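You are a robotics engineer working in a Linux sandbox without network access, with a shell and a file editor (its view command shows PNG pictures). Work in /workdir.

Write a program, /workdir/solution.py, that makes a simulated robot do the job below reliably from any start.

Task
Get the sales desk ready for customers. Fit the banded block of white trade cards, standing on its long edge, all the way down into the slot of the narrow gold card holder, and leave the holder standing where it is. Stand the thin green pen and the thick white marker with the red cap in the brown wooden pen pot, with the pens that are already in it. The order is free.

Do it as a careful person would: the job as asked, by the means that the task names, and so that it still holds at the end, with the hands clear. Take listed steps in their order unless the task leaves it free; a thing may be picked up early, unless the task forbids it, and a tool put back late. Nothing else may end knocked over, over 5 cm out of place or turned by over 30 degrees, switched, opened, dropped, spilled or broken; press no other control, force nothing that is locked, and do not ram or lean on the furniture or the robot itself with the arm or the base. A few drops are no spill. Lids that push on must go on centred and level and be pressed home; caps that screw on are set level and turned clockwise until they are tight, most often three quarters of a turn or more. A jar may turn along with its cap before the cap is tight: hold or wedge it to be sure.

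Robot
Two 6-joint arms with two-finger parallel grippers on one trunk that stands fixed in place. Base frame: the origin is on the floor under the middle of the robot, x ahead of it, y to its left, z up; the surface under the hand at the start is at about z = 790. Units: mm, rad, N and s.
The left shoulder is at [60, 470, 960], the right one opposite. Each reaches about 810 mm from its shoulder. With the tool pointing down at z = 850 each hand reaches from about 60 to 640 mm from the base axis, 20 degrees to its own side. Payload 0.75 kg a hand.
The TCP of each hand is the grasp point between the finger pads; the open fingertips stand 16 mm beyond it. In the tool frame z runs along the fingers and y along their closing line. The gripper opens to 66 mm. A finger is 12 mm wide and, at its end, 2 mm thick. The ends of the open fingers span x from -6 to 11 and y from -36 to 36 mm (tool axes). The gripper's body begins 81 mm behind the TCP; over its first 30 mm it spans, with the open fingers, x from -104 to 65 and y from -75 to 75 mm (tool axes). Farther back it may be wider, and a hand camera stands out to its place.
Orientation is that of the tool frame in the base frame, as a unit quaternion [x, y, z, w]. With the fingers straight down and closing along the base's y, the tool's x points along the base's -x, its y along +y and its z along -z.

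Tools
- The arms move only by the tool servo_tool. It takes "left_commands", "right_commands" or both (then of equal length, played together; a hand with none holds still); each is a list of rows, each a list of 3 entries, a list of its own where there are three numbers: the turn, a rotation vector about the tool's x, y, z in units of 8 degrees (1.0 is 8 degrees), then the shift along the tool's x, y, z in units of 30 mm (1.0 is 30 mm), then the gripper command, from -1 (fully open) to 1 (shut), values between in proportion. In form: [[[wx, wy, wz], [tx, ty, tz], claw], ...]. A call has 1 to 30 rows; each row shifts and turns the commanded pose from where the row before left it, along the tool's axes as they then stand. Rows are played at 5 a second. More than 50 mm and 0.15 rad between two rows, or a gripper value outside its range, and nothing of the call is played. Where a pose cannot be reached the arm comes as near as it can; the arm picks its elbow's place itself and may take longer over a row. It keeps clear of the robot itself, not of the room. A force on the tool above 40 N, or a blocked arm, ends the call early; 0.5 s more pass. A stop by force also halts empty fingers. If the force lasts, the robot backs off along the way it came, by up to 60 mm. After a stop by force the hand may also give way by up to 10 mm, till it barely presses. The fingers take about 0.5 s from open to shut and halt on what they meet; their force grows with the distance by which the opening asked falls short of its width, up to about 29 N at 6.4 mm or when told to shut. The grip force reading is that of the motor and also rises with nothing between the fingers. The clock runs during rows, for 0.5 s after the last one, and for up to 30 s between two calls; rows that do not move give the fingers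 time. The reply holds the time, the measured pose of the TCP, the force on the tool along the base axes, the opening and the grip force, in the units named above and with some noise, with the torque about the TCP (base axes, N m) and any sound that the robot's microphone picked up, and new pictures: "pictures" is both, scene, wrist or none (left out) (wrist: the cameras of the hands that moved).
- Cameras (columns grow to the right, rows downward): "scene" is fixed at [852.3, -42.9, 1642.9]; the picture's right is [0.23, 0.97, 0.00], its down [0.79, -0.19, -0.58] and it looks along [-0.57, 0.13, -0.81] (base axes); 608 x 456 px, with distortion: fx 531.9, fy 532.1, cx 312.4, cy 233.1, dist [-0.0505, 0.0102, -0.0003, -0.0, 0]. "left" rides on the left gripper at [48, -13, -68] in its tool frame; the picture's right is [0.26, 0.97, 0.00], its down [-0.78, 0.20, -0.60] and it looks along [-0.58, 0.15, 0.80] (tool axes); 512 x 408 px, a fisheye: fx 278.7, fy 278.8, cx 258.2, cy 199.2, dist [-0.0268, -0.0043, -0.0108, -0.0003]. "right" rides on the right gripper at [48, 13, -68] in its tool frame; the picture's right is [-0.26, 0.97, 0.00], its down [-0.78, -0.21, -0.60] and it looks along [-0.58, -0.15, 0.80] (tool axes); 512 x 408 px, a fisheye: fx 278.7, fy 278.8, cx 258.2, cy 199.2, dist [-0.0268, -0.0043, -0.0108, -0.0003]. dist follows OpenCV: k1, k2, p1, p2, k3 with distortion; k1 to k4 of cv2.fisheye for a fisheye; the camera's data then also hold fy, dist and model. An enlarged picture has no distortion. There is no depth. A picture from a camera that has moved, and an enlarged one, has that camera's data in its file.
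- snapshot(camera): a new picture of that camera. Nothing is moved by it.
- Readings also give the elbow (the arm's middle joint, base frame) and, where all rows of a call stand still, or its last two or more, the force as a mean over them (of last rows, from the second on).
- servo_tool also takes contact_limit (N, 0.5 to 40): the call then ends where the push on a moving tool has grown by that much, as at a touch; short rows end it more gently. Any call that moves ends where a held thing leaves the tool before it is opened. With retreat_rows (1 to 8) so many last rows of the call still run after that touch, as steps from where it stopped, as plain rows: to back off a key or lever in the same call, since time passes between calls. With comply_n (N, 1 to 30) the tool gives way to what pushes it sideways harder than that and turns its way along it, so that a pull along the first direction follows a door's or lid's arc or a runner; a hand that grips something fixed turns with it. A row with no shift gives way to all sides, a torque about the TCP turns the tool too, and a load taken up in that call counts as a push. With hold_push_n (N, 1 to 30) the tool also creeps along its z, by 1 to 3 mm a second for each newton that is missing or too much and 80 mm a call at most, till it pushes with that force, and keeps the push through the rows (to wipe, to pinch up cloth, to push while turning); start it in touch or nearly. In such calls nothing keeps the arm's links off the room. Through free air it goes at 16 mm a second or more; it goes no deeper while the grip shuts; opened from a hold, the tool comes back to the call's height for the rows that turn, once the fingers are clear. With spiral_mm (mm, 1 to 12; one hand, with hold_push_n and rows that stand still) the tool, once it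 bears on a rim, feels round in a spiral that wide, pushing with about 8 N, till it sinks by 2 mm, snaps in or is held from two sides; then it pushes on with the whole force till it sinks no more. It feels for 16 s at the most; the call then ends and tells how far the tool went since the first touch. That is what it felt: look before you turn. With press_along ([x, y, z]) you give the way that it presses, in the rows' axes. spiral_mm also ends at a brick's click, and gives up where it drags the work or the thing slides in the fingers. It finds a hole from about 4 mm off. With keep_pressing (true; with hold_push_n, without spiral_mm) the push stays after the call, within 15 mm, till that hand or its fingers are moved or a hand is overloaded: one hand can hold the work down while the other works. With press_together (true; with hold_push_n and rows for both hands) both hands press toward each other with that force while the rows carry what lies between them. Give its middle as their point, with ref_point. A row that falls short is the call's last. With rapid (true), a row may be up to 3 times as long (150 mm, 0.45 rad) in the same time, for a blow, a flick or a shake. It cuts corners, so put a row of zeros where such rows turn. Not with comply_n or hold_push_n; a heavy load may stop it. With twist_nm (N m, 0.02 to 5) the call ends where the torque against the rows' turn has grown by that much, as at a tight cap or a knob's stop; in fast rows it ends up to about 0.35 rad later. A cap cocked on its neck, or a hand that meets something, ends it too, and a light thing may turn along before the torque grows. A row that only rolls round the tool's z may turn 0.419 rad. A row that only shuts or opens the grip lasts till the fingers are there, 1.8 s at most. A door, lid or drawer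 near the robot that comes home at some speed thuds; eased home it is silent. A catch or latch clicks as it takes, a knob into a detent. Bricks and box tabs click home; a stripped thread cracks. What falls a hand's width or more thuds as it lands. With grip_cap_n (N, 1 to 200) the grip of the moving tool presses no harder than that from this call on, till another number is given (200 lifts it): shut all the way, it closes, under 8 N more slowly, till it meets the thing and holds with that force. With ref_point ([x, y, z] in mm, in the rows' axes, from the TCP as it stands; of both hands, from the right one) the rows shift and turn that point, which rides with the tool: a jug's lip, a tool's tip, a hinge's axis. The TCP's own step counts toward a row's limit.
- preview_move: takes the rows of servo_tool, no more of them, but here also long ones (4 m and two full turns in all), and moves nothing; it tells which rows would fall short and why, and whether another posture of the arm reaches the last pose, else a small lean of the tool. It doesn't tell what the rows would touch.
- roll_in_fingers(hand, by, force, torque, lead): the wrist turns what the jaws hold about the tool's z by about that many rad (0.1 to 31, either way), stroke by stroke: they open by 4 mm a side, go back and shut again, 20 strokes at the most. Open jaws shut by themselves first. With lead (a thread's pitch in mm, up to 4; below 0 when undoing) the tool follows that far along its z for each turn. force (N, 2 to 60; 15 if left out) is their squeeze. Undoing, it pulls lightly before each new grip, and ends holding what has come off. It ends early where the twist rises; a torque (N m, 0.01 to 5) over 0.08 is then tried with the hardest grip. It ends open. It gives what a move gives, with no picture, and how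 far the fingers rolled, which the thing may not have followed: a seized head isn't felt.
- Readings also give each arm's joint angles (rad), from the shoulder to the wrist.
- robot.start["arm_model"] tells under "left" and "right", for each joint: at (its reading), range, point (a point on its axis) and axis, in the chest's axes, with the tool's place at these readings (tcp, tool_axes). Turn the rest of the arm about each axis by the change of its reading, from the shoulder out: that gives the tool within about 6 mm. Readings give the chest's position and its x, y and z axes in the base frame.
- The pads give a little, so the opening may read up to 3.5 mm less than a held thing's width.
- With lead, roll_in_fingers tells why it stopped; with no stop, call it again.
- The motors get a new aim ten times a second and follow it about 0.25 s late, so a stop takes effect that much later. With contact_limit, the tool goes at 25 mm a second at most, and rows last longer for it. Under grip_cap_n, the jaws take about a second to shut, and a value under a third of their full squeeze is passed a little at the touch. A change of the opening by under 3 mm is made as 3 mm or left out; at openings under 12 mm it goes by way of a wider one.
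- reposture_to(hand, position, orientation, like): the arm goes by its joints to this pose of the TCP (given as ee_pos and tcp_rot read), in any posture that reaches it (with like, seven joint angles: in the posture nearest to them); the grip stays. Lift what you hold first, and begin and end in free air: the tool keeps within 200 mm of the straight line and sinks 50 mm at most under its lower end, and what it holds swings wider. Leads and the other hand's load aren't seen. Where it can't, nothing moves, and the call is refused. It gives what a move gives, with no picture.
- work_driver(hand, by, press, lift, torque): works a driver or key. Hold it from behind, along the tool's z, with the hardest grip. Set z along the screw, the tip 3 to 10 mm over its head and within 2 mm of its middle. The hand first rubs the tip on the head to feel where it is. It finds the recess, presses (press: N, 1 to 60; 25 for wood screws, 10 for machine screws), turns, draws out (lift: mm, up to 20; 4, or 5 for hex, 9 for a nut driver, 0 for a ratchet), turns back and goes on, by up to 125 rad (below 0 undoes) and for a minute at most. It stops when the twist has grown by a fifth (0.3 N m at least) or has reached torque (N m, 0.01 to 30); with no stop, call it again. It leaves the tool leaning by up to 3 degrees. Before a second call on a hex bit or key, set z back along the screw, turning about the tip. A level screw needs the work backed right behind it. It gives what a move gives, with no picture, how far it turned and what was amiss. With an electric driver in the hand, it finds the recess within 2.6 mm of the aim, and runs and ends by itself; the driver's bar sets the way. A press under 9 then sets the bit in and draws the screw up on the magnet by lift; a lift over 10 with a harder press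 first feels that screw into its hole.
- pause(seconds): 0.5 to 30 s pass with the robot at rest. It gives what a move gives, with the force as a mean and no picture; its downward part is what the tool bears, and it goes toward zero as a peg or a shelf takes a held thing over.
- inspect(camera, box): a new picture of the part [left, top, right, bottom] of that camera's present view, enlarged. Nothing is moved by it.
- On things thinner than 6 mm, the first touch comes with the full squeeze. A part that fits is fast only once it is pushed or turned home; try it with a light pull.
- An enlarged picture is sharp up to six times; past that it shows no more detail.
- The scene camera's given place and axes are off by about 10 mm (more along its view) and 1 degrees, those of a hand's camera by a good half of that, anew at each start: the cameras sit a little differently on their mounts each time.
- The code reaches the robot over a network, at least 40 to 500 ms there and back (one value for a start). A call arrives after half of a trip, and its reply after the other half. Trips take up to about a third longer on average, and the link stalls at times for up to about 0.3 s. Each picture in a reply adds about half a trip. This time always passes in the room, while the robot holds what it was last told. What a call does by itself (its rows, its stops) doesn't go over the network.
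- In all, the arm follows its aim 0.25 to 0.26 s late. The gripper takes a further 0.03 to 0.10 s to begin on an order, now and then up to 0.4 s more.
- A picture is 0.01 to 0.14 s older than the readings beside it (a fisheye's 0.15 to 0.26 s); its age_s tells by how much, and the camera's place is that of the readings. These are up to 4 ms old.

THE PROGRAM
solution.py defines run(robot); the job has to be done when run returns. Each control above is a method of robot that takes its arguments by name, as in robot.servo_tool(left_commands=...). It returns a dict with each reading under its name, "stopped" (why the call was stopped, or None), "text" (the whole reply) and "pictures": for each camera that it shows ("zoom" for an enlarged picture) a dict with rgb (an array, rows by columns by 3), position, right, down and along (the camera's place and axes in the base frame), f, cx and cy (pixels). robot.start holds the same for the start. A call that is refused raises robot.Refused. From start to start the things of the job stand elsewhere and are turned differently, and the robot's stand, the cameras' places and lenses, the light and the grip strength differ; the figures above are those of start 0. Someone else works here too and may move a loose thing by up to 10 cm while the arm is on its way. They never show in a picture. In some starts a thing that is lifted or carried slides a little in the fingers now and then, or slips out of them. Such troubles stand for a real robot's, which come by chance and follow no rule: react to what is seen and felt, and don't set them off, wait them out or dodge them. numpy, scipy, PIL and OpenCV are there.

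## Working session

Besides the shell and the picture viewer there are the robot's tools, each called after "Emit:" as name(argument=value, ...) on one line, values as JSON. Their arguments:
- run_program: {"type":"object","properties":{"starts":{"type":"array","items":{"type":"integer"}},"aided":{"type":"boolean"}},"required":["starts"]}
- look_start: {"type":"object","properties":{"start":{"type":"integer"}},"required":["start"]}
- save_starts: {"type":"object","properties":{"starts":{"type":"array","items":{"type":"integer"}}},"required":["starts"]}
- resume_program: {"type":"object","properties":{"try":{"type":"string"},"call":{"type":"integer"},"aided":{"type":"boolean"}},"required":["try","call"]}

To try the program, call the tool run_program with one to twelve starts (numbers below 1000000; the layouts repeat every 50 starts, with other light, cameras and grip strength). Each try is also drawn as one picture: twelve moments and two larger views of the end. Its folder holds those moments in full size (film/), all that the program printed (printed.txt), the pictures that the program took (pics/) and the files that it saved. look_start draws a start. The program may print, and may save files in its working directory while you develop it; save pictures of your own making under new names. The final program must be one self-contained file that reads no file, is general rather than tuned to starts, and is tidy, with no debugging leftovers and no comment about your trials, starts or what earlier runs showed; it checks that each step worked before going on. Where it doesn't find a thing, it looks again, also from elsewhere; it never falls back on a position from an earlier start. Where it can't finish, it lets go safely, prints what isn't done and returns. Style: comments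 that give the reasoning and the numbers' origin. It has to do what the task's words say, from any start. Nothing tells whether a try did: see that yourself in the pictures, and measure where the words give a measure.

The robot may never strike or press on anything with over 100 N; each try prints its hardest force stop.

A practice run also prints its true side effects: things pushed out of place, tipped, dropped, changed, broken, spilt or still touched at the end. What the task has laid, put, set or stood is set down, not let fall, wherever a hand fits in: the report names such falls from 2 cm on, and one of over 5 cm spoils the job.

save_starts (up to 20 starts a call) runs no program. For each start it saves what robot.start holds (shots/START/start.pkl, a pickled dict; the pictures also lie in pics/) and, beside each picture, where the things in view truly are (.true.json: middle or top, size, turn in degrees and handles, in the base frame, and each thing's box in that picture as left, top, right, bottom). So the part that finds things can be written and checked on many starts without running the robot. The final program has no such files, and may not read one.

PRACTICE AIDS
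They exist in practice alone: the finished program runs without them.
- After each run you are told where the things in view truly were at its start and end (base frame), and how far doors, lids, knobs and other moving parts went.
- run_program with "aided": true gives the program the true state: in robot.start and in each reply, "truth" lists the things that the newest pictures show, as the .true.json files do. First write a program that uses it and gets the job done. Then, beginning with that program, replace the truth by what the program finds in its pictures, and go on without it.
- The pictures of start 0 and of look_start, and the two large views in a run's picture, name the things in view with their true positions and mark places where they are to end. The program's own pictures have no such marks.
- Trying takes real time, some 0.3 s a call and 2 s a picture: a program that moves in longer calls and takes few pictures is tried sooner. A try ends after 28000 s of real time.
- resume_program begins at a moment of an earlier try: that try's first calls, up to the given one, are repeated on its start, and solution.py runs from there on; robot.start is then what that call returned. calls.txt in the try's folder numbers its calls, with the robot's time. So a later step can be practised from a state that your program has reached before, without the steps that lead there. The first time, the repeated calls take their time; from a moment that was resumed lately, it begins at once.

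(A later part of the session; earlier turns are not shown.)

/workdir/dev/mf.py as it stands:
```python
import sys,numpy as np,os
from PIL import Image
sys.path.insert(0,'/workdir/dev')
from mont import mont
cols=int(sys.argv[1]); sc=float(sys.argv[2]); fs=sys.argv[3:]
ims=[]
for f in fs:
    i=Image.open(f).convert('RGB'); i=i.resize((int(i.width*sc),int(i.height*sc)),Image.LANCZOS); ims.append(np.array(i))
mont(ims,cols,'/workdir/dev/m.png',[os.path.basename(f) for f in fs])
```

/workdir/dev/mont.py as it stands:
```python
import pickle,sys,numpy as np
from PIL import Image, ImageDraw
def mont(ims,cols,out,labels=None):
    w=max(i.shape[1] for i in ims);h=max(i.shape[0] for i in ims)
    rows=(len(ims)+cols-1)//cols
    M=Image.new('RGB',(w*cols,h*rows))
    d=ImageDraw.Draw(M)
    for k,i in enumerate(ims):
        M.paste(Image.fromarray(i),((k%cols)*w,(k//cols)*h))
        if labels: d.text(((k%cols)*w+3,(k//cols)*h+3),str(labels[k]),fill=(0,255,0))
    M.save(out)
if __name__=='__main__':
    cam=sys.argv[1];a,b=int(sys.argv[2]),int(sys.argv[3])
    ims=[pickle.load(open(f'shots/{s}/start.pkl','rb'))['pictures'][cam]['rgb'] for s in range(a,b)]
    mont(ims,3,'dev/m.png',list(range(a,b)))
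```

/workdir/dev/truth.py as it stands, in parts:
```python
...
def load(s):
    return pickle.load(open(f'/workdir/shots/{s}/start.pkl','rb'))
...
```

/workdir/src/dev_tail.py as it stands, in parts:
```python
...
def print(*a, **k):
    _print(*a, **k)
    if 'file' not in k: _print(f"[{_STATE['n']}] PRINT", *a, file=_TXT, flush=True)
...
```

View /workdir/dev/m.png

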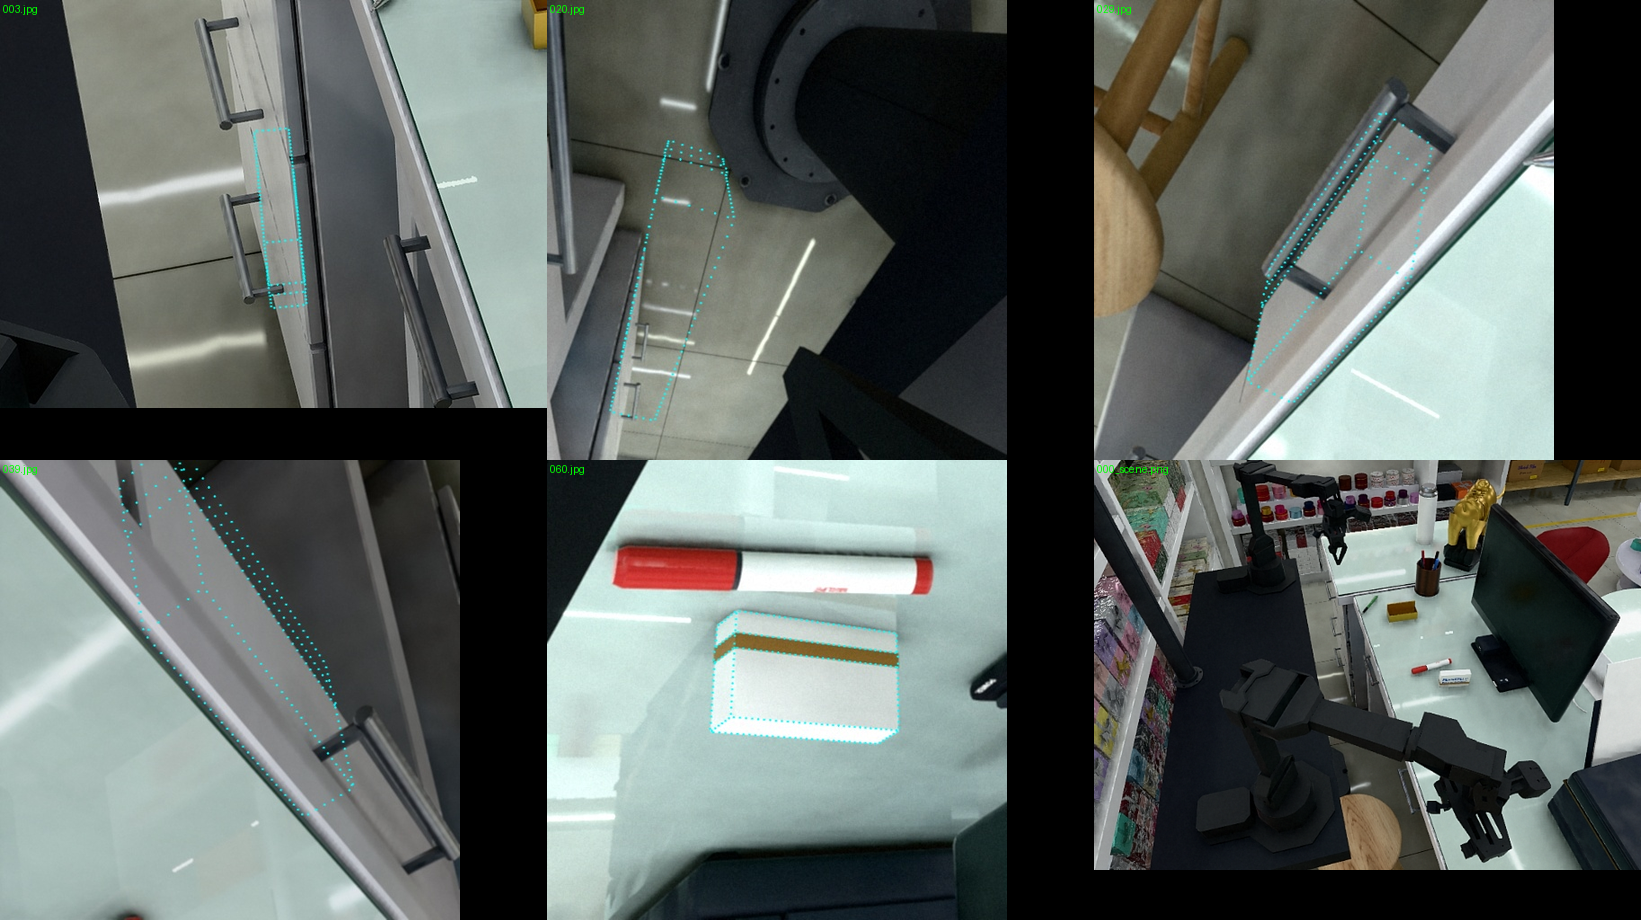

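```bash
cd /workdir; grep -v "hidden" runs/008_start26/dev.txt | cut -c1-170 | head -60; echo ......; grep -v "hidden\|#[0-9]* " runs/008_start26/dev.txt | cut -c1-170 | sed -n 8,70p
```

```text
[1 0s] #1 holder/scene True q 0.71/1.00 mv 3,-2 sg 77.6 sh 0.91 n 310 res 0 f66 at [515. 148. 817.] yaw -87 err [-31.1  -2.2   0.2]
[2 0s] #2 pot/scene True q 0.76/1.00 mv 4,0 sg 69.0 sh 0.83 n 133 res 3 f72 at [635. 240. 848.] yaw -0 err [-27.8  -9.7   0.6]
[3 0s] #3 cards/scene None q 0.49/1.00 mv 13,1 
[4 0s] #4 cards/scene None q 0.49/1.00 mv 8,-1 
[5 0s] #5 cards/scene None q 0.43/1.00 mv 5,1 
[6 0s] #6 cards/scene None q 0.45/1.00 mv 12,11 
[6 0s] hunt failed cards scene
[7 0s] #7 marker/scene True q 0.88/1.00 mv 3,-1 sg 63.3 sh 0.81 n 101 res 0 f102 at [ 514. -295.  799.] yaw -42 err [-18.2  -7.8  -0.3]
[8 0s] #8 pen/scene True q 0.84/1.00 mv 3,-1 sg 64.1 sh 0.81 n 83 res 2 f108 at [434. 137. 795.] yaw -121 err [-26.2 -12.3  -0. ]
[14 21s] MONITOR [ 760. -220.] [  9.9 -10. ]
[17 25s] #9 holder/left True q 0.83/1.00 mv 22,-2 sg 30.4 sh 0.96 n 356 res 0 f66 at [545. 145. 817.] yaw -88 err [-1.  -4.8  0.2]
[20 33s] #10 holder/left True q 0.83/1.00 mv 10,2 sg 8.6 sh 1.00 n 321 res 2 f66 at [546. 144. 817.] yaw -88 err [ 0.  -6.   0.2]
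[23 40s] #11 holder/left True q 0.89/1.00 mv 9,0 sg 4.5 sh 0.91 n 362 res 2 f66 at [549. 143. 817.] yaw -88 err [ 2.5 -6.7  0.2]
[27 52s] #12 holder/left True q 0.92/1.00 mv 3,0 sg 3.7 sh 0.99 n 345 res 7 f66 at [546. 144. 817.] yaw -88 err [ 0.3 -6.2  0.2]
[30 58s] #13 pot/left True q 0.68/1.00 mv 3,0 sg 3.8 sh 0.84 n 109 res 1 f72 at [662. 241. 848.] yaw -0 err [-0.5 -9.3  0.6]
[33 65s] #14 pot/left True q 0.78/1.00 mv 3,0 sg 2.7 sh 0.87 n 131 res 3 f72 at [662. 241. 848.] yaw 0 err [-1.3 -9.4  0.6]
[36 74s] #15 pot/left True q 0.85/1.00 mv 4,0 sg 2.6 sh 0.82 n 124 res 1 f72 at [662. 241. 848.] yaw 0 err [-1.2 -9.3  0.6]
[36 74s] MONITOR [ 780. -205.] [1.6 4.3]
[41 86s] #16 holder/right True q 0.77/1.00 mv 29,3 sg 27.2 sh 0.97 n 350 res 0 f66 at [546. 144. 817.] yaw -88 err [-0.  -6.1  0.1]
[44 96s] #17 holder/right True q 0.97/1.00 mv 3,0 sg 5.7 sh 0.92 n 296 res 9 f66 at [545. 142. 817.] yaw -88 err [-0.9 -8.4  0.1]
[49 114s] #18 holder/right True q 0.92/1.00 mv 8,0 sg 5.4 sh 0.79 n 356 res 2 f66 at [544. 141. 817.] yaw -88 err [-1.9 -9.5  0.1]
[53 126s] #19 holder/right True q 0.87/1.00 mv 2,1 sg 3.0 sh 0.84 n 319 res 0 f66 at [544. 141. 817.] yaw -88 err [-1.8 -9.4  0.1]
[53 126s] MONITOR [ 780. -205.] [2.5 7.1]
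[53 126s] PREPARED 6-42 99-228 288-336 spots 89 
   left off [ 0.1 -0.1  0.   2.7 -1.2  0.8] mount [ 43.   -6.5 -61. ] 
   right off [-0.2 -0.1  0.5 -2.3  2.3  1.3] mount [ 48.9   6.6 -57.1]
[57 134s] #20 cards/scene None q 0.49/1.00 mv 3,-1 
[58 134s] #21 cards/scene None q 0.47/1.00 mv 4,-1 
[59 134s] #22 cards/scene True q 0.52/1.00 mv 14,0 sg 60.2 sh 0.57 n 73 res 47 f216 at [ 716. -547.  817.] yaw 98 err [ 101.4 -406.8   -0. ]
[59 134s] PLAN cards 27.9 r 9.7 p[ 706. -530.  841.] tilt35 hd-52 q[-32.  64. -81.] | relay r 18.2 p[480.  12. 842.] tilt30 hd90 q[ 25.  63. 125.]
[62 174s] #23 cards/right False q -0.43/1.00 mv 59,21 
[63 174s] hunt failed cards right
[67 185s] #24 cards/scene None q 0.49/1.00 mv 6,-1 
[68 185s] #25 cards/scene None q 0.47/1.00 mv 19,-2 
[69 185s] #26 cards/scene None q 0.46/1.00 mv 3,-1 
[70 185s] #27 cards/scene None q 0.48/1.00 mv 7,-2 
[70 185s] hunt failed cards scene
[72 185s] #28 cards/left None q 0.62/1.00 mv 7,0 sg 60.3 sh 0.43 n 69
[73 185s] #29 cards/left None q 0.53/1.00 mv 3,-2 sg 60.1 sh 0.34 n 66
[74 185s] #30 cards/left True q 0.64/0.91 mv 10,-2 sg 60.1 sh 0.64 n 63 res 10 f270 at [339. 227. 817.] yaw 89 err [-276.2  366.9   -0.2]
[74 185s] PLAN cards 8.0 l 0.0 p[339. 230. 845.] tilt0 hd-27 q[ -0.  58. 130.] | HOME l 8.0 p[536. 142. 849.] tilt13 hd3 q[ -8.  74. 131.]
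[78 260s] #31 cards/left None q 0.46/1.00 mv 26,3 sg 3.1 sh 0.17 n 29
[79 260s] #32 cards/scene False q 0.34/1.00 mv 36,7 
[80 260s] #33 cards/right False q 0.16/1.00 mv 12,-17 
[82 260s] #34 cards/scene None q 0.48/1.00 mv 7,-2 
[83 260s] #35 cards/scene None q 0.48/1.00 mv 12,-1 
[84 260s] #36 cards/scene None q 0.51/1.00 mv 13,0 sg 60.2 sh 0.46 n 50
[85 260s] #37 cards/scene None q 0.55/0.86 mv 8,4 sg 60.2 sh 0.16 n 21
[85 260s] hunt failed cards scene
[87 260s] #38 cards/right True q 0.59/0.94 mv 6,-3 sg 60.1 sh 0.63 n 55 res 106 f306 at [ 340. -230.  817.] yaw -91 err [-275.3  -89.9   -0.1]
[87 260s] PLAN cards 18.8 r 1.0 p[ 340. -212.  842.] tilt30 hd-90 q[-18.  87. -32.] | relay r 17.8 p[480.  12. 842.] tilt30 hd90 q[ 25.  63. 125.]
[92 342s] #39 cards/right False q 0.28/1.00 mv 30,-0 
[94 342s] #40 cards/right None q 0.44/0.99 mv 20,0 
[95 342s] #41 cards/right None q 0.47/0.97 mv 5,5 
[96 342s] #42 cards/right None q 0.45/0.88 mv 19,-5 
[97 342s] #43 cards/right False q 0.33/0.87 mv 18,2 
[97 342s] hunt failed cards right
[101 366s] #44 cards/scene None q 0.48/1.00 mv 7,0 
[102 366s] #45 cards/scene None q 0.48/1.00 mv 14,-1 
[103 366s] #46 cards/scene None q 0.49/1.00 mv 10,1 
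......
[59 134s] PLAN cards 27.9 r 9.7 p[ 706. -530.  841.] tilt35 hd-52 q[-32.  64. -81.] | relay r 18.2 p[480.  12. 842.] tilt30 hd90 q[ 25.  63. 125.]
[63 174s] hunt failed cards right
[70 185s] hunt failed cards scene
[74 185s] PLAN cards 8.0 l 0.0 p[339. 230. 845.] tilt0 hd-27 q[ -0.  58. 130.] | HOME l 8.0 p[536. 142. 849.] tilt13 hd3 q[ -8.  74. 131.]
[85 260s] hunt failed cards scene
[87 260s] PLAN cards 18.8 r 1.0 p[ 340. -212.  842.] tilt30 hd-90 q[-18.  87. -32.] | relay r 17.8 p[480.  12. 842.] tilt30 hd90 q[ 25.  63. 125.]
[97 342s] hunt failed cards right
[104 366s] hunt failed cards scene
[109 366s] hunt failed cards left
[111 366s] PLAN cards 18.5 r 1.0 p[ 337. -217.  842.] tilt30 hd-91 q[-18.  86. -31.] | relay r 17.5 p[480.  12. 842.] tilt30 hd90 q[ 25.  63. 125.]
[119 469s] hunt failed cards right
[119] PRINT Setback: the cards is never where it was last seen.
[127 494s] hunt failed cards scene
[132 494s] hunt failed cards left
[134 494s] PLAN cards 19.0 r 1.0 p[ 339. -211.  842.] tilt30 hd-91 q[-18.  87. -32.] | relay r 18.0 p[480.  12. 842.] tilt30 hd90 q[ 25.  63. 125.]
[142 597s] hunt failed cards right
[149 621s] PLAN cards 27.2 r 9.7 p[ 708. -542.  841.] tilt36 hd-51 q[-31.  63. -81.] | relay r 17.5 p[480.  12. 842.] tilt30 hd90 q[ 25.  63. 125.]
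[153 662s] hunt failed cards right
[160 674s] hunt failed cards scene
[165 674s] hunt failed cards left
[167 674s] PLAN cards 18.9 l 6.6 p[ 338. -204.  843.] tilt50 hd-91 q[ 33.  43. -45.] | HOME l 12.3 p[537. 165. 847.] tilt51 hd-78 q[  62.   49. -113.]
[173 783s] grip left 44 -> 43.9
[178] PRINT Setback: the left hand is held up on its way down.
[180 794s] PLAN cards 19.0 r 1.0 p[ 338. -209.  842.] tilt30 hd-90 q[-18.  87. -31.] | relay r 18.0 p[480.  12. 842.] tilt30 hd90 q[ 25.  63. 125.]
[189 813s] PLAN cards 9.6 l 0.9 p[ 328. -100.  844.] tilt20 hd-93 q[ 11.  68. 146.] | HOME l 8.8 p[539. 161. 847.] tilt23 hd-57 q[ 13.  54. 113.]
[199 847s] hunt failed cards left
[206 876s] hunt failed cards scene
[209 876s] PLAN cards 8.0 l 0.0 p[341. 234. 845.] tilt0 hd-16 q[ -0.  58. 130.] | HOME l 8.0 p[539. 151. 848.] tilt12 hd4 q[ -8.  74. 130.]
[220 951s] hunt failed cards scene
[223 951s] Traceback (most recent call last):
  File "solution.py", line 1905, in run
    try: _run(_Spy(robot))
         ~~~~^^^^^^^^^^^^^
  File "solution.py", line 1810, in run
    Job(robot).work()
    ~~~~~~~~~~~~~~~^^
  File "solution.py", line 1796, in work
    self.attempt(self.advance, kind)
    ~~~~~~~~~~~~^^^^^^^^^^^^^^^^^^^^
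  File "solution.py", line 1759, in attempt
    step(*arguments)
    ~~~~^^^^^^^^^^^^
  File "solution.py", line 1773, in advance
    self.put(kind, None if self.things[kind.name].hand() else self.pick(kind))
                                                              ~~~~~~~~~^^^^^^
  File "solution.py", line 1612, in pick
    if not (self.confirm(thing, [side]) or thing.frame and self.confirm(thing, ["scene", OTHER[side]])):
                                                           ~~~~~~~~~~~~^^^^^^^^^^^^^^^^^^^^^^^^^^^^^^^
  File "solution.py", line 1573, in confirm
    return any(self.scout.hunt(thing, self.rig.snapshot(source)) for source in sources)
  File "solution.py", line 1573, in <genexpr>
    return any(self.scout.hunt(thing, self.rig.snapshot(source)) for source in sources)
               ~~~~~~~~~~~~~~~^^^^^^^^^^^^^^^^^^^^^^^^^^^^^^^^^^
  File "solution.py", line 1850, in new
    r = old(self, *a, **k); after(self, r, *a, **k); return r
  File "solution.py", line 1365, in hunt
    if self.measure(thing, view.source, reach=12, strict=True):
       ~~~~~~~~~~~~^^^^^^^^^^^^^^^^^^^^^^^^^^^^^^^^^^^^^^^^^^^
  File "solution.py", line 1850, in new
    r = old(self, *a, **k); after(self, r, *a, **k); return r
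  File "solution.py", line 1325, in measure
    glimpse = self.glimpse(thing, source, reach)
  File "solution.py", line 1850, in new
```

```bash
cd /workdir; grep -v "hidden\|#[0-9]* " runs/008_start11/dev.txt | cut -c1-190 | head -60
```

```text
[11 19s] MONITOR [ 790. -220.] [  5.3 -16.2]
[46 95s] MONITOR [ 780. -220.] [24.2 -6. ]
[65 142s] MONITOR [ 780. -190.] [16.  12.1]
[65 142s] PREPARED 0-357 spots 102 
   left off [-0.6  2.8 -1.   1.4  0.3  1.2] mount [ 47.8 -11.  -78.3] 
   right off [ 0.5 -0.8  1.2 -0.3  1.2 -2.8] mount [ 49.9  15.3 -64.8]
[65 142s] PLAN cards 28.5 r 1.1 p[ 460. -121.  845.] tilt30 hd109 q[ 32.  66. -90.] | HOME r 27.4 p[605. -91. 863.] tilt34 hd78 q[ 27.  77. -83.]
[69 159s] grip right 44 -> 43.9
[72 165s] lowered right [1.1 0.1 0.3] 0.2deg F [2.7, 0.6, 6.3] misses 1.1 0.6 1.2
[74 168s] grip right 0 -> 19.1
[86] PRINT Setback: the right hand is held up on its way down.
[88 194s] ONWARD True r 28.9 p[614. -90. 864.] tilt33 hd67 q[ 22.  68. -82.]
[95 201s] ONWARD True r 30.1 p[612. -76. 864.] tilt38 hd75 q[ 28.  72. -84.]
[102 212s] ONWARD True r 25.6 p[607. -88. 871.] tilt38 hd75 q[ 30.  67. -88.]
[109 224s] ONWARD True r 20.7 p[600. -74. 877.] tilt38 hd76 q[ 29.  69. -85.]
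[116] PRINT Setback: the cards keeps sliding.
[117 240s] ONWARD True r 27.8 p[608. -92. 865.] tilt38 hd75 q[ 30.  66. -90.]
[127 259s] lowered right [-0.4  0.7  1.7] 0.4deg F [1.8, 0.2, -8.7] misses 1.3 8.6 14.1 7.2 7.3 12.6 1.3 3.7 1.9
[134] PRINT Setback: the right hand is held up on its way down.
[136 274s] ONWARD True r 27.0 p[608. -93. 864.] tilt38 hd75 q[ 31.  66. -90.]
[145] PRINT Setback: the right hand is held up on its way down.
[147 292s] ONWARD True r 29.3 p[608. -92. 862.] tilt38 hd75 q[ 31.  66. -90.]
[157 310s] lowered right [-0.2 -0.7 -1.7] 0.5deg F [33.5, 15.5, 0.3] misses 1.5 0.6 10.6 1.6 3.0 1.9 8.2 2.7 2.3 4.2 1.7 1.9
[165] PRINT Setback: the right hand is held up on its way down.
[167 327s] ONWARD True r 27.5 p[608. -93. 864.] tilt38 hd75 q[ 31.  65. -90.]
[178] PRINT Setback: the right hand is held up on its way down.
[186 364s] lowered right [ 0.5 -0.6  1.5] 0.3deg F [1.2, 1.1, 5.8] misses 0.5 4.5 1.9 9.7 0.9 2.7 1.3 4.1 7.3 5.5 1.2 2.4 3.6 4.0 0.5 1.7
[188 366s] grip right 44 -> 44.3
[190 371s] LET GO cards False
[190 371s] POTPENS 0-357 best place 99.0
[199 397s] POTPENS 0-219 288-300 best place 99.0
[199] PRINT Setback: there is no room in the pot.
[200 402s] POTPENS 0-219 288-300 best place 99.0
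[206 423s] POTPENS 9-219 288-297 best place 99.0
[206] PRINT Setback: there is no room in the pot.
[207 426s] POTPENS 9-219 288-297 best place 99.0
[213 441s] POTPENS 18-33 75-219 288-297 best place 10.6
[213 441s] PLAN marker 30.1 r 0.0 p[ 563. -311.  807.] tilt0 hd61 q[  0.  71. -44.] | relay r 30.1 p[458. -90. 806.] tilt0 hd-120 q[  -0.   76. -106.]
[219 459s] grip right 41 -> 41.0
[222 464s] lowered right [ 0.9  0.2 -0. ] 0.1deg F [2.8, 1.6, 6.2] misses 1.0 1.5 2.3 1.0 0.9
[224 467s] grip right 0 -> 15.8
[235 487s] lowered right [0.2 0.1 2.2] 0.4deg F [2.1, 1.9, 6.3] misses 0.7 3.0 1.3 1.4 0.6 2.2
[237 490s] grip right 41 -> 41.8
[239 494s] LET GO marker False
[239 494s] IS_HOME marker False [-142.9 -371.4    8. ]
[239 494s] POTPENS 18-33 75-219 288-297 best place 10.6
[248 517s] POTPENS 18-30 93-219 288-297 best place 10.6
[248 517s] PLAN marker 23.1 l 2.5 p[453. -87. 803.] tilt45 hd-30 q[ -39.   35. -124.] | HOME l 20.6 p[675. 243. 940.] tilt44 hd-10 q[-10.  63.  14.]
[254 533s] grip left 41 -> 41.0
[258 539s] lowered left [ 0.5  0.3 -1.9] 0.5deg F [-3.5, 3.6, 6.5] misses 0.9 1.4 3.1 1.9 1.9 2.0
[262 545s] grip left 0 -> 15.8
[263 548s] STOPPED servo_tool stopped in row 9 (left hand): the held thing left the tool; the commanded pose is now the measured one
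[263] PRINT Setback: the left arm was stopped: stopped in row 9 (left hand): the held thing left the tool; the commanded pose is now the measured one.
[265 552s] grip left 22 -> 22.0
[265 552s] POTPENS 18-30 93-219 288-297 best place 10.6
[278 578s] POTPENS 18-30 93-219 288-297 best place 10.6
[278 578s] PLAN marker 23.3 l 2.6 p[447. -90. 803.] tilt45 hd-30 q[ -39.   35. -123.] | HOME l 20.7 p[676. 242. 940.] tilt44 hd-10 q[-10.  63.  14.]
[285 600s] grip left 41 -> 41.0
[291 610s] lowered left [-0.4  0.5  0.4] 0.2deg F [3.1, -5.1, 4.3] misses 1.8 2.1 6.0 2.8 2.2 1.2 4.7 0.8
[293 613s] grip left 0 -> 15.8
```

```bash
cd /workdir; f=""; for s in 0 21 11 26; do for n in $(grep "pot/.* True" runs/008_start$s/dev.txt | head -4 | sed 's/.*#\([0-9]*\) .*/\1/'); do f="$f runs/008_start$s/ov/$(printf %03d $n).jpg"; done; done; python3 dev/mf.py 4 0.85 $f
```

```text
(no output)
```

View /workdir/dev/m.png

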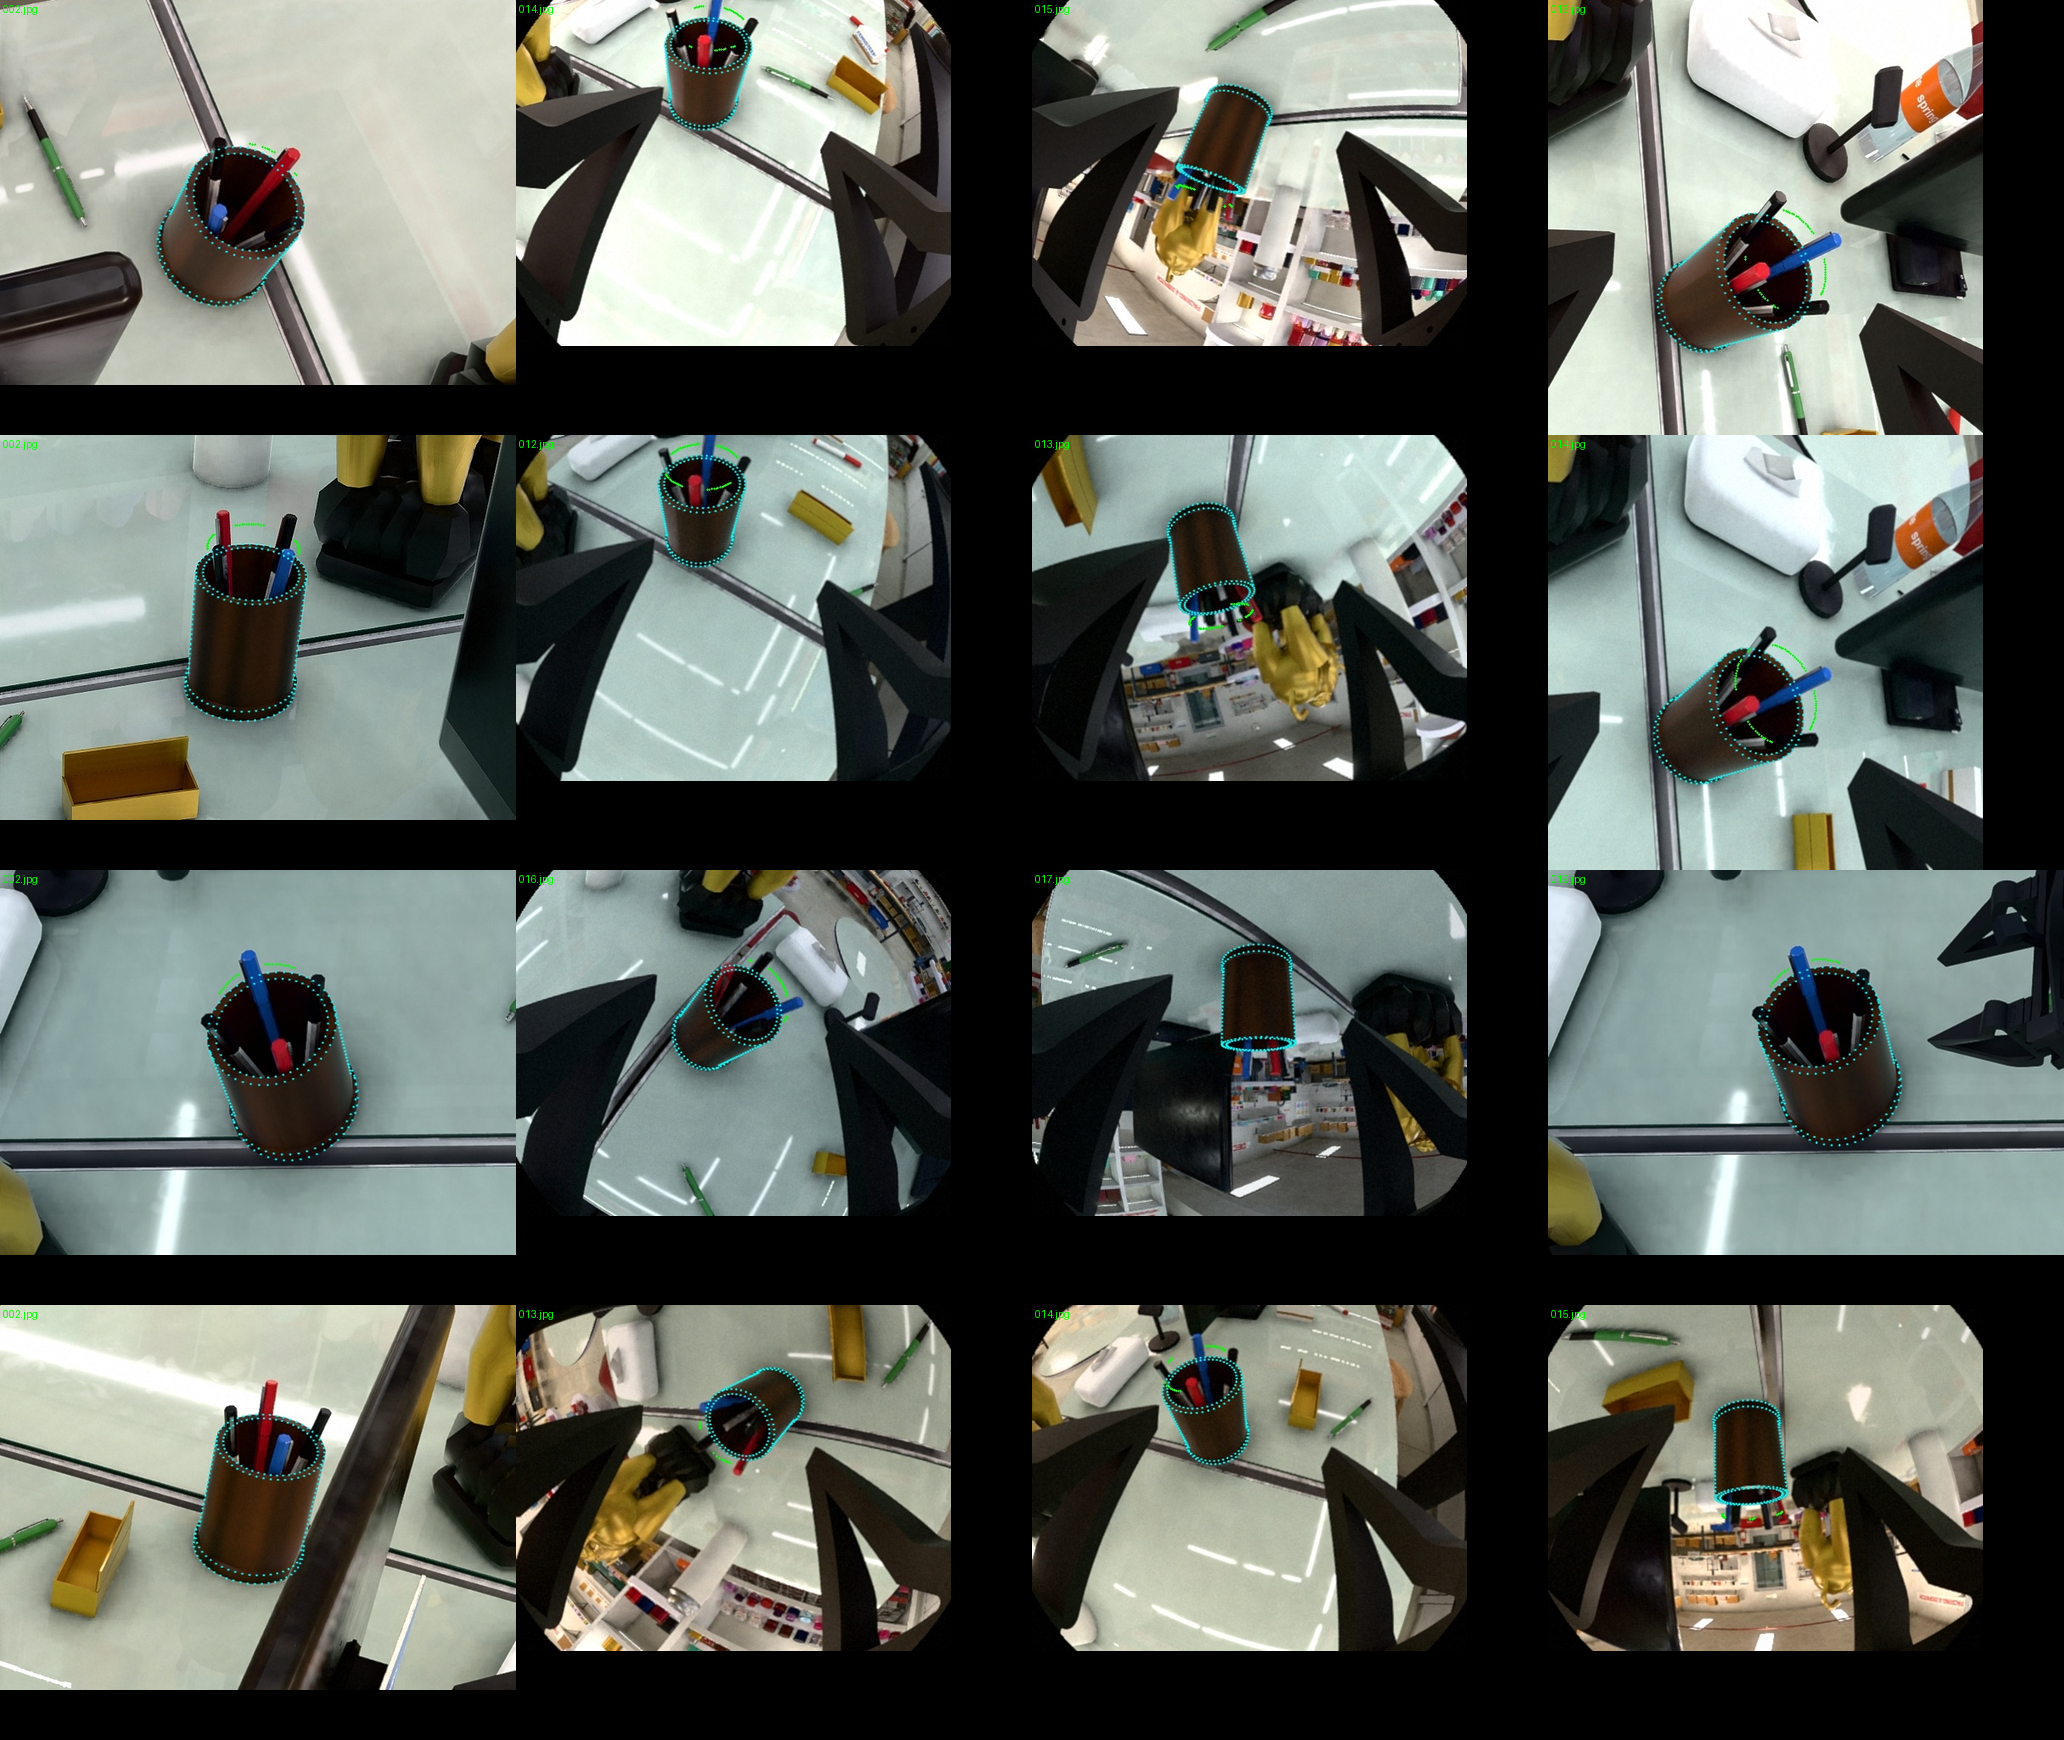

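```bash
cd /workdir; cat dev/truth.py | head -40; ls dev; cat > dev/t20.py <<'E'
import sys,pickle,json,numpy as np,cv2
sys.path.insert(0,'/workdir/dev')
from mont import mont
ims=[];names=[]
for s in range(30):
    t=json.load(open(f'/workdir/shots/{s}/pics/000_scene.true.json'))
    t=t if isinstance(t,list) else t['things']
    im=cv2.imread(f'/workdir/shots/{s}/pics/000_scene.png')[...,::-1]
    c=[x for x in t if x['name']=='banded trade cards']
    if not c: print(s,'no cards'); continue
    b=[v for k,v in c[0].items() if 'box' in k][0]
    x,y=int((b[0]+b[2])/2),int((b[1]+b[3])/2)
    p=np.pad(im,((50,50),(50,50),(0,0)))[y+10:y+90,x+10:x+90]
    ims.append(cv2.resize(p,None,fx=3,fy=3,interpolation=cv2.INTER_CUBIC)); names.append(str(s))
mont(ims,8,'/workdir/dev/m.png',names)
E
python3 dev/t20.py
```

```text
import json,pickle
def load(s):
    return pickle.load(open(f'/workdir/shots/{s}/start.pkl','rb'))
def truth(s):
    T={}
    for c in ['scene','left','right']:
        for t in json.load(open(f'/workdir/shots/{s}/pics/000_{c}.true.json'))['things']:
            if 'centre' in t: T[(t['name'],tuple(t['centre']))]=t
    R={'potpens':[]}
    for t in T.values():
        n=t['name']
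        if n=='pen' and t['size'][2]>100: R['potpens'].append(t)
        else: R[n]=t
    return R
D0.pkl
__pycache__
base0.py
build.sh
fake.py
fit0.py
m.png
m0.png
m1.png
m2.png
mf.py
mont.py
o1
o2
plot.py
sol.py
src_006
t1.py
t10.py
t11.py
t12.py
t13.py
t14.py
t15.py
t2.py
t3.py
t4.py
t5.py
t6.py
t7.py
t8.py
t9.py
ti.py
ti2.py
tq.py
tr.py
truth.py
```

View /workdir/dev/m.png

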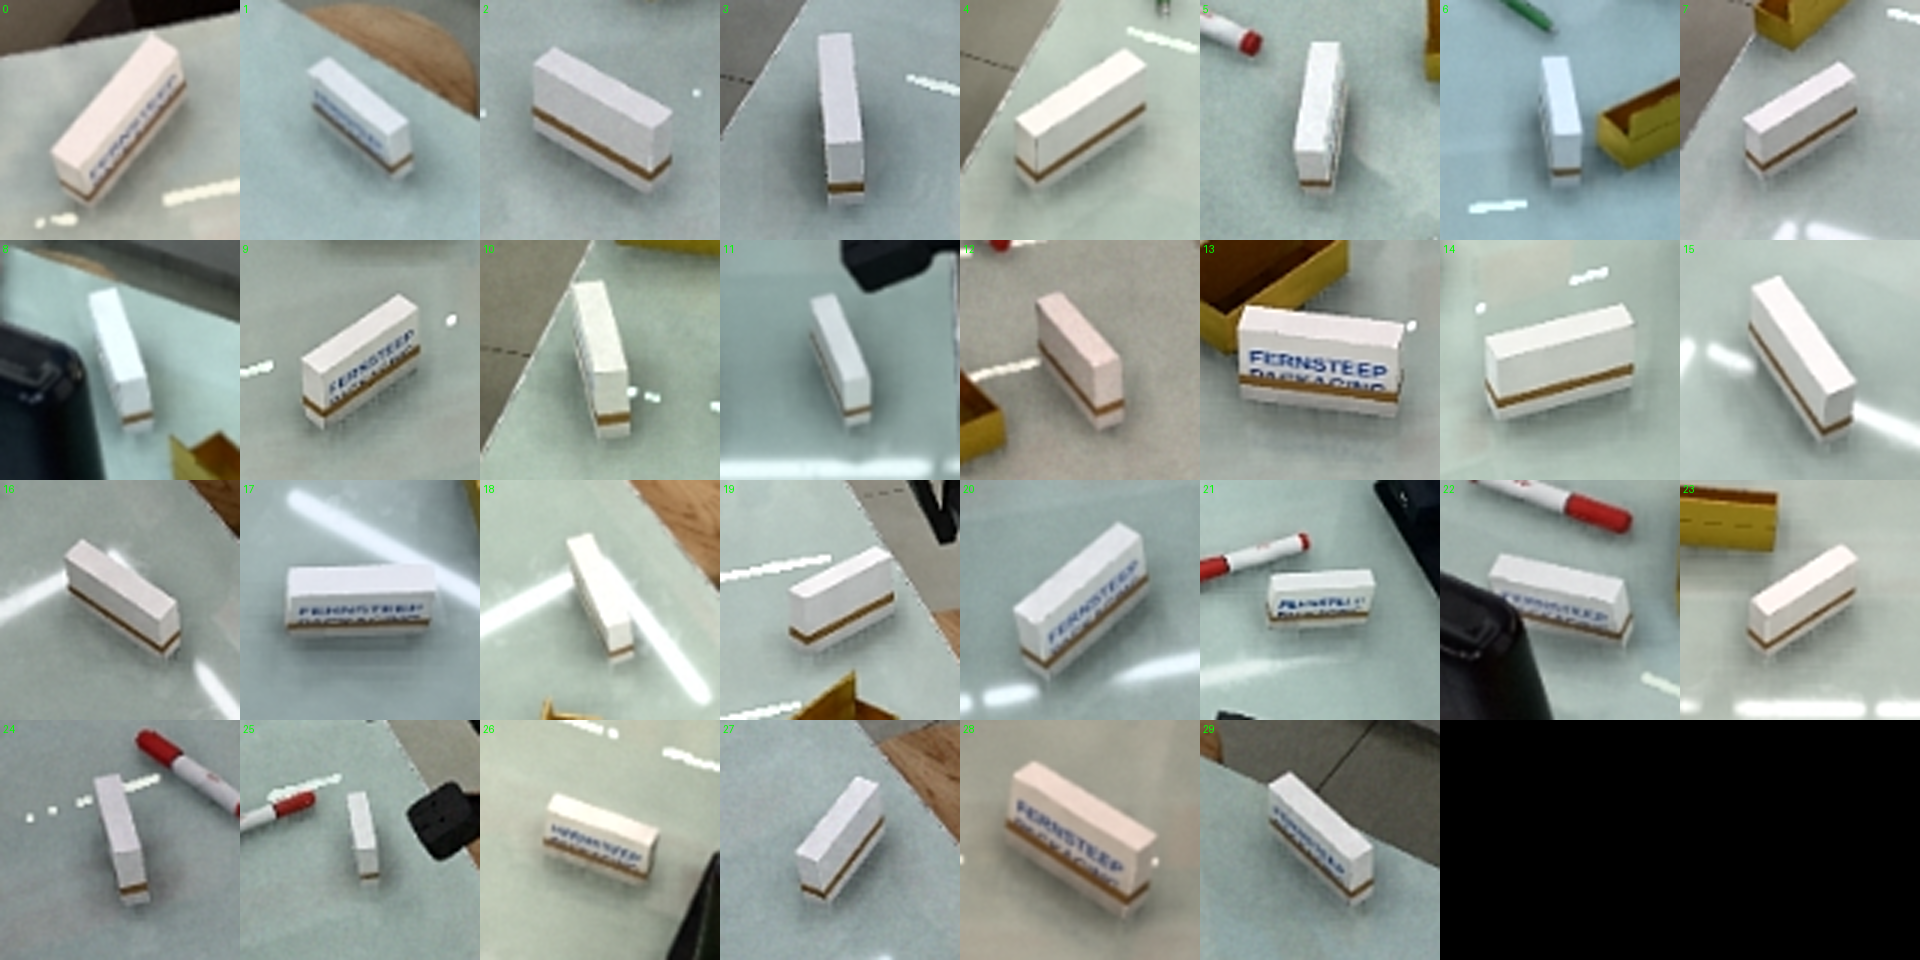

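```bash
cd /workdir; cat dev/tr.py; export OMP_NUM_THREADS=1; python3 dev/tr.py 008_start11 117 135 right
```

```text
"""tr.py run a b side: per call, commanded and read pose, and joint lead"""
import sys,pickle;sys.path.insert(0,'/workdir/dev')
from sol import *
np.set_printoptions(precision=1,suppress=True,linewidth=200,sign=' ')
L=pickle.load(open(f'runs/{sys.argv[1]}/log.pkl','rb'));a,b,side=int(sys.argv[2]),int(sys.argv[3]),sys.argv[4]
st=L[0][2];ch=Chain(side,st);aim=from_quaternion(st[side+'_tcp_rot'],st[side+'_ee_pos']);q0=None
for i,(n,k,r) in enumerate(L):
    if isinstance(r,str): continue
    rows=k.get(side+'_commands',[])
    for w,t,c in rows: aim=aim@twist(np.r_[np.array(w)*8*DEG,np.array(t)*30])
    if r.get('stopped') and rows: aim=from_quaternion(r[side+'_tcp_rot'],r[side+'_ee_pos'])
    if side+'_ee_pos' not in r or n=='snapshot': continue
    q=np.array(r[side+'_joint angles'])[Chain.REAL]
    if a<=i<=b: print(i,n[:3],len(rows),np.array(r[side+'_ee_pos']),'lead',(ch.nearest(aim,q)-q)/DEG,'dq',(q-q0)/DEG,'F',np.array(r[side+'_ft_force']).round(),r[side+'_finger_gap'])
    q0=q
117 pau 0 [609.5 -77.7 933.2] lead [ 0.1 -2.7  1.9  0.2 -1.1 -0.4] dq [ 0.  -0.1  0.4  0.1 -0.1  0. ] F [18. 10. -1.] 19.1
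118 ser 3 [616.2 -93.8 932.4] lead [-0.  -3.5  2.3  0.4 -1.3 -0.8] dq [-1.7 -3.2  6.4  1.6 -3.6 -4.3] F [35. 17. -0.] 19.1
119 ser 1 [615.6 -94.5 931.5] lead [ 0.1 -1.7  0.8  0.1 -0.6 -0.1] dq [ 0.  -0.4  1.   0.  -0.4 -0.5] F [-11.  -6.  -6.] 19.1
125 ser 2 [613.6 -92.7 931. ] lead [ 0.1 -0.4  0.7  0.3 -0.3 -0.5] dq [ 0.3  0.   0.  -0.2  0.2  0. ] F [-26. -12.  -4.] 19.1
126 ser 3 [614.3 -93.5 919.9] lead [-0.  -0.5  1.3  0.2 -0.5 -0.5] dq [-0.2  0.4  1.4  0.7 -1.3 -1. ] F [ 5.  4.  5.] 19.1
127 ser 3 [614.3 -93.5 925. ] lead [ 0.2 -3.1  0.5 -0.2 -0.1 -0. ] dq [ 0.1 -0.3 -0.4 -0.1  0.4 -0.1] F [ 2.  0. -9.] 19.1
128 ser 1 [614.  -93.6 925.2] lead [ 0.  -1.7  1.2  0.3 -0.6 -0.4] dq [ 0.   0.  -0.2 -0.3  0.2  0.2] F [ 21.  10.   1.] 19.1
132 ser 5 [614.7 -93.3 907.4] lead [ 0.  -0.9  3.   0.7 -1.8 -1.1] dq [ 0.   1.   1.4  0.5 -1.8 -1.3] F [ 4.  2.  5.] 19.1
133 ser 5 [614.2 -93.7 887. ] lead [-0.1 -0.5  1.7  0.4 -1.1 -0.6] dq [-0.1  0.3  3.6  1.6 -3.5 -2.6] F [ 5.  3.  4.] 19.1
134 ser 5 [617.6 -92.9 876.2] lead [ 0.1  0.1  2.   0.  -0.9 -0.2] dq [-0.1  0.6  1.3  1.3 -2.5 -2.1] F [ 10.   5.   9.] 19.1
135 pau 0 [617.4 -92.7 875.9] lead [ 0.1  0.1  1.9 -0.2 -0.8 -0.2] dq [ 0.   0.   0.1  0.2 -0.1  0. ] F [  8.   3.  10.] 19.1
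```

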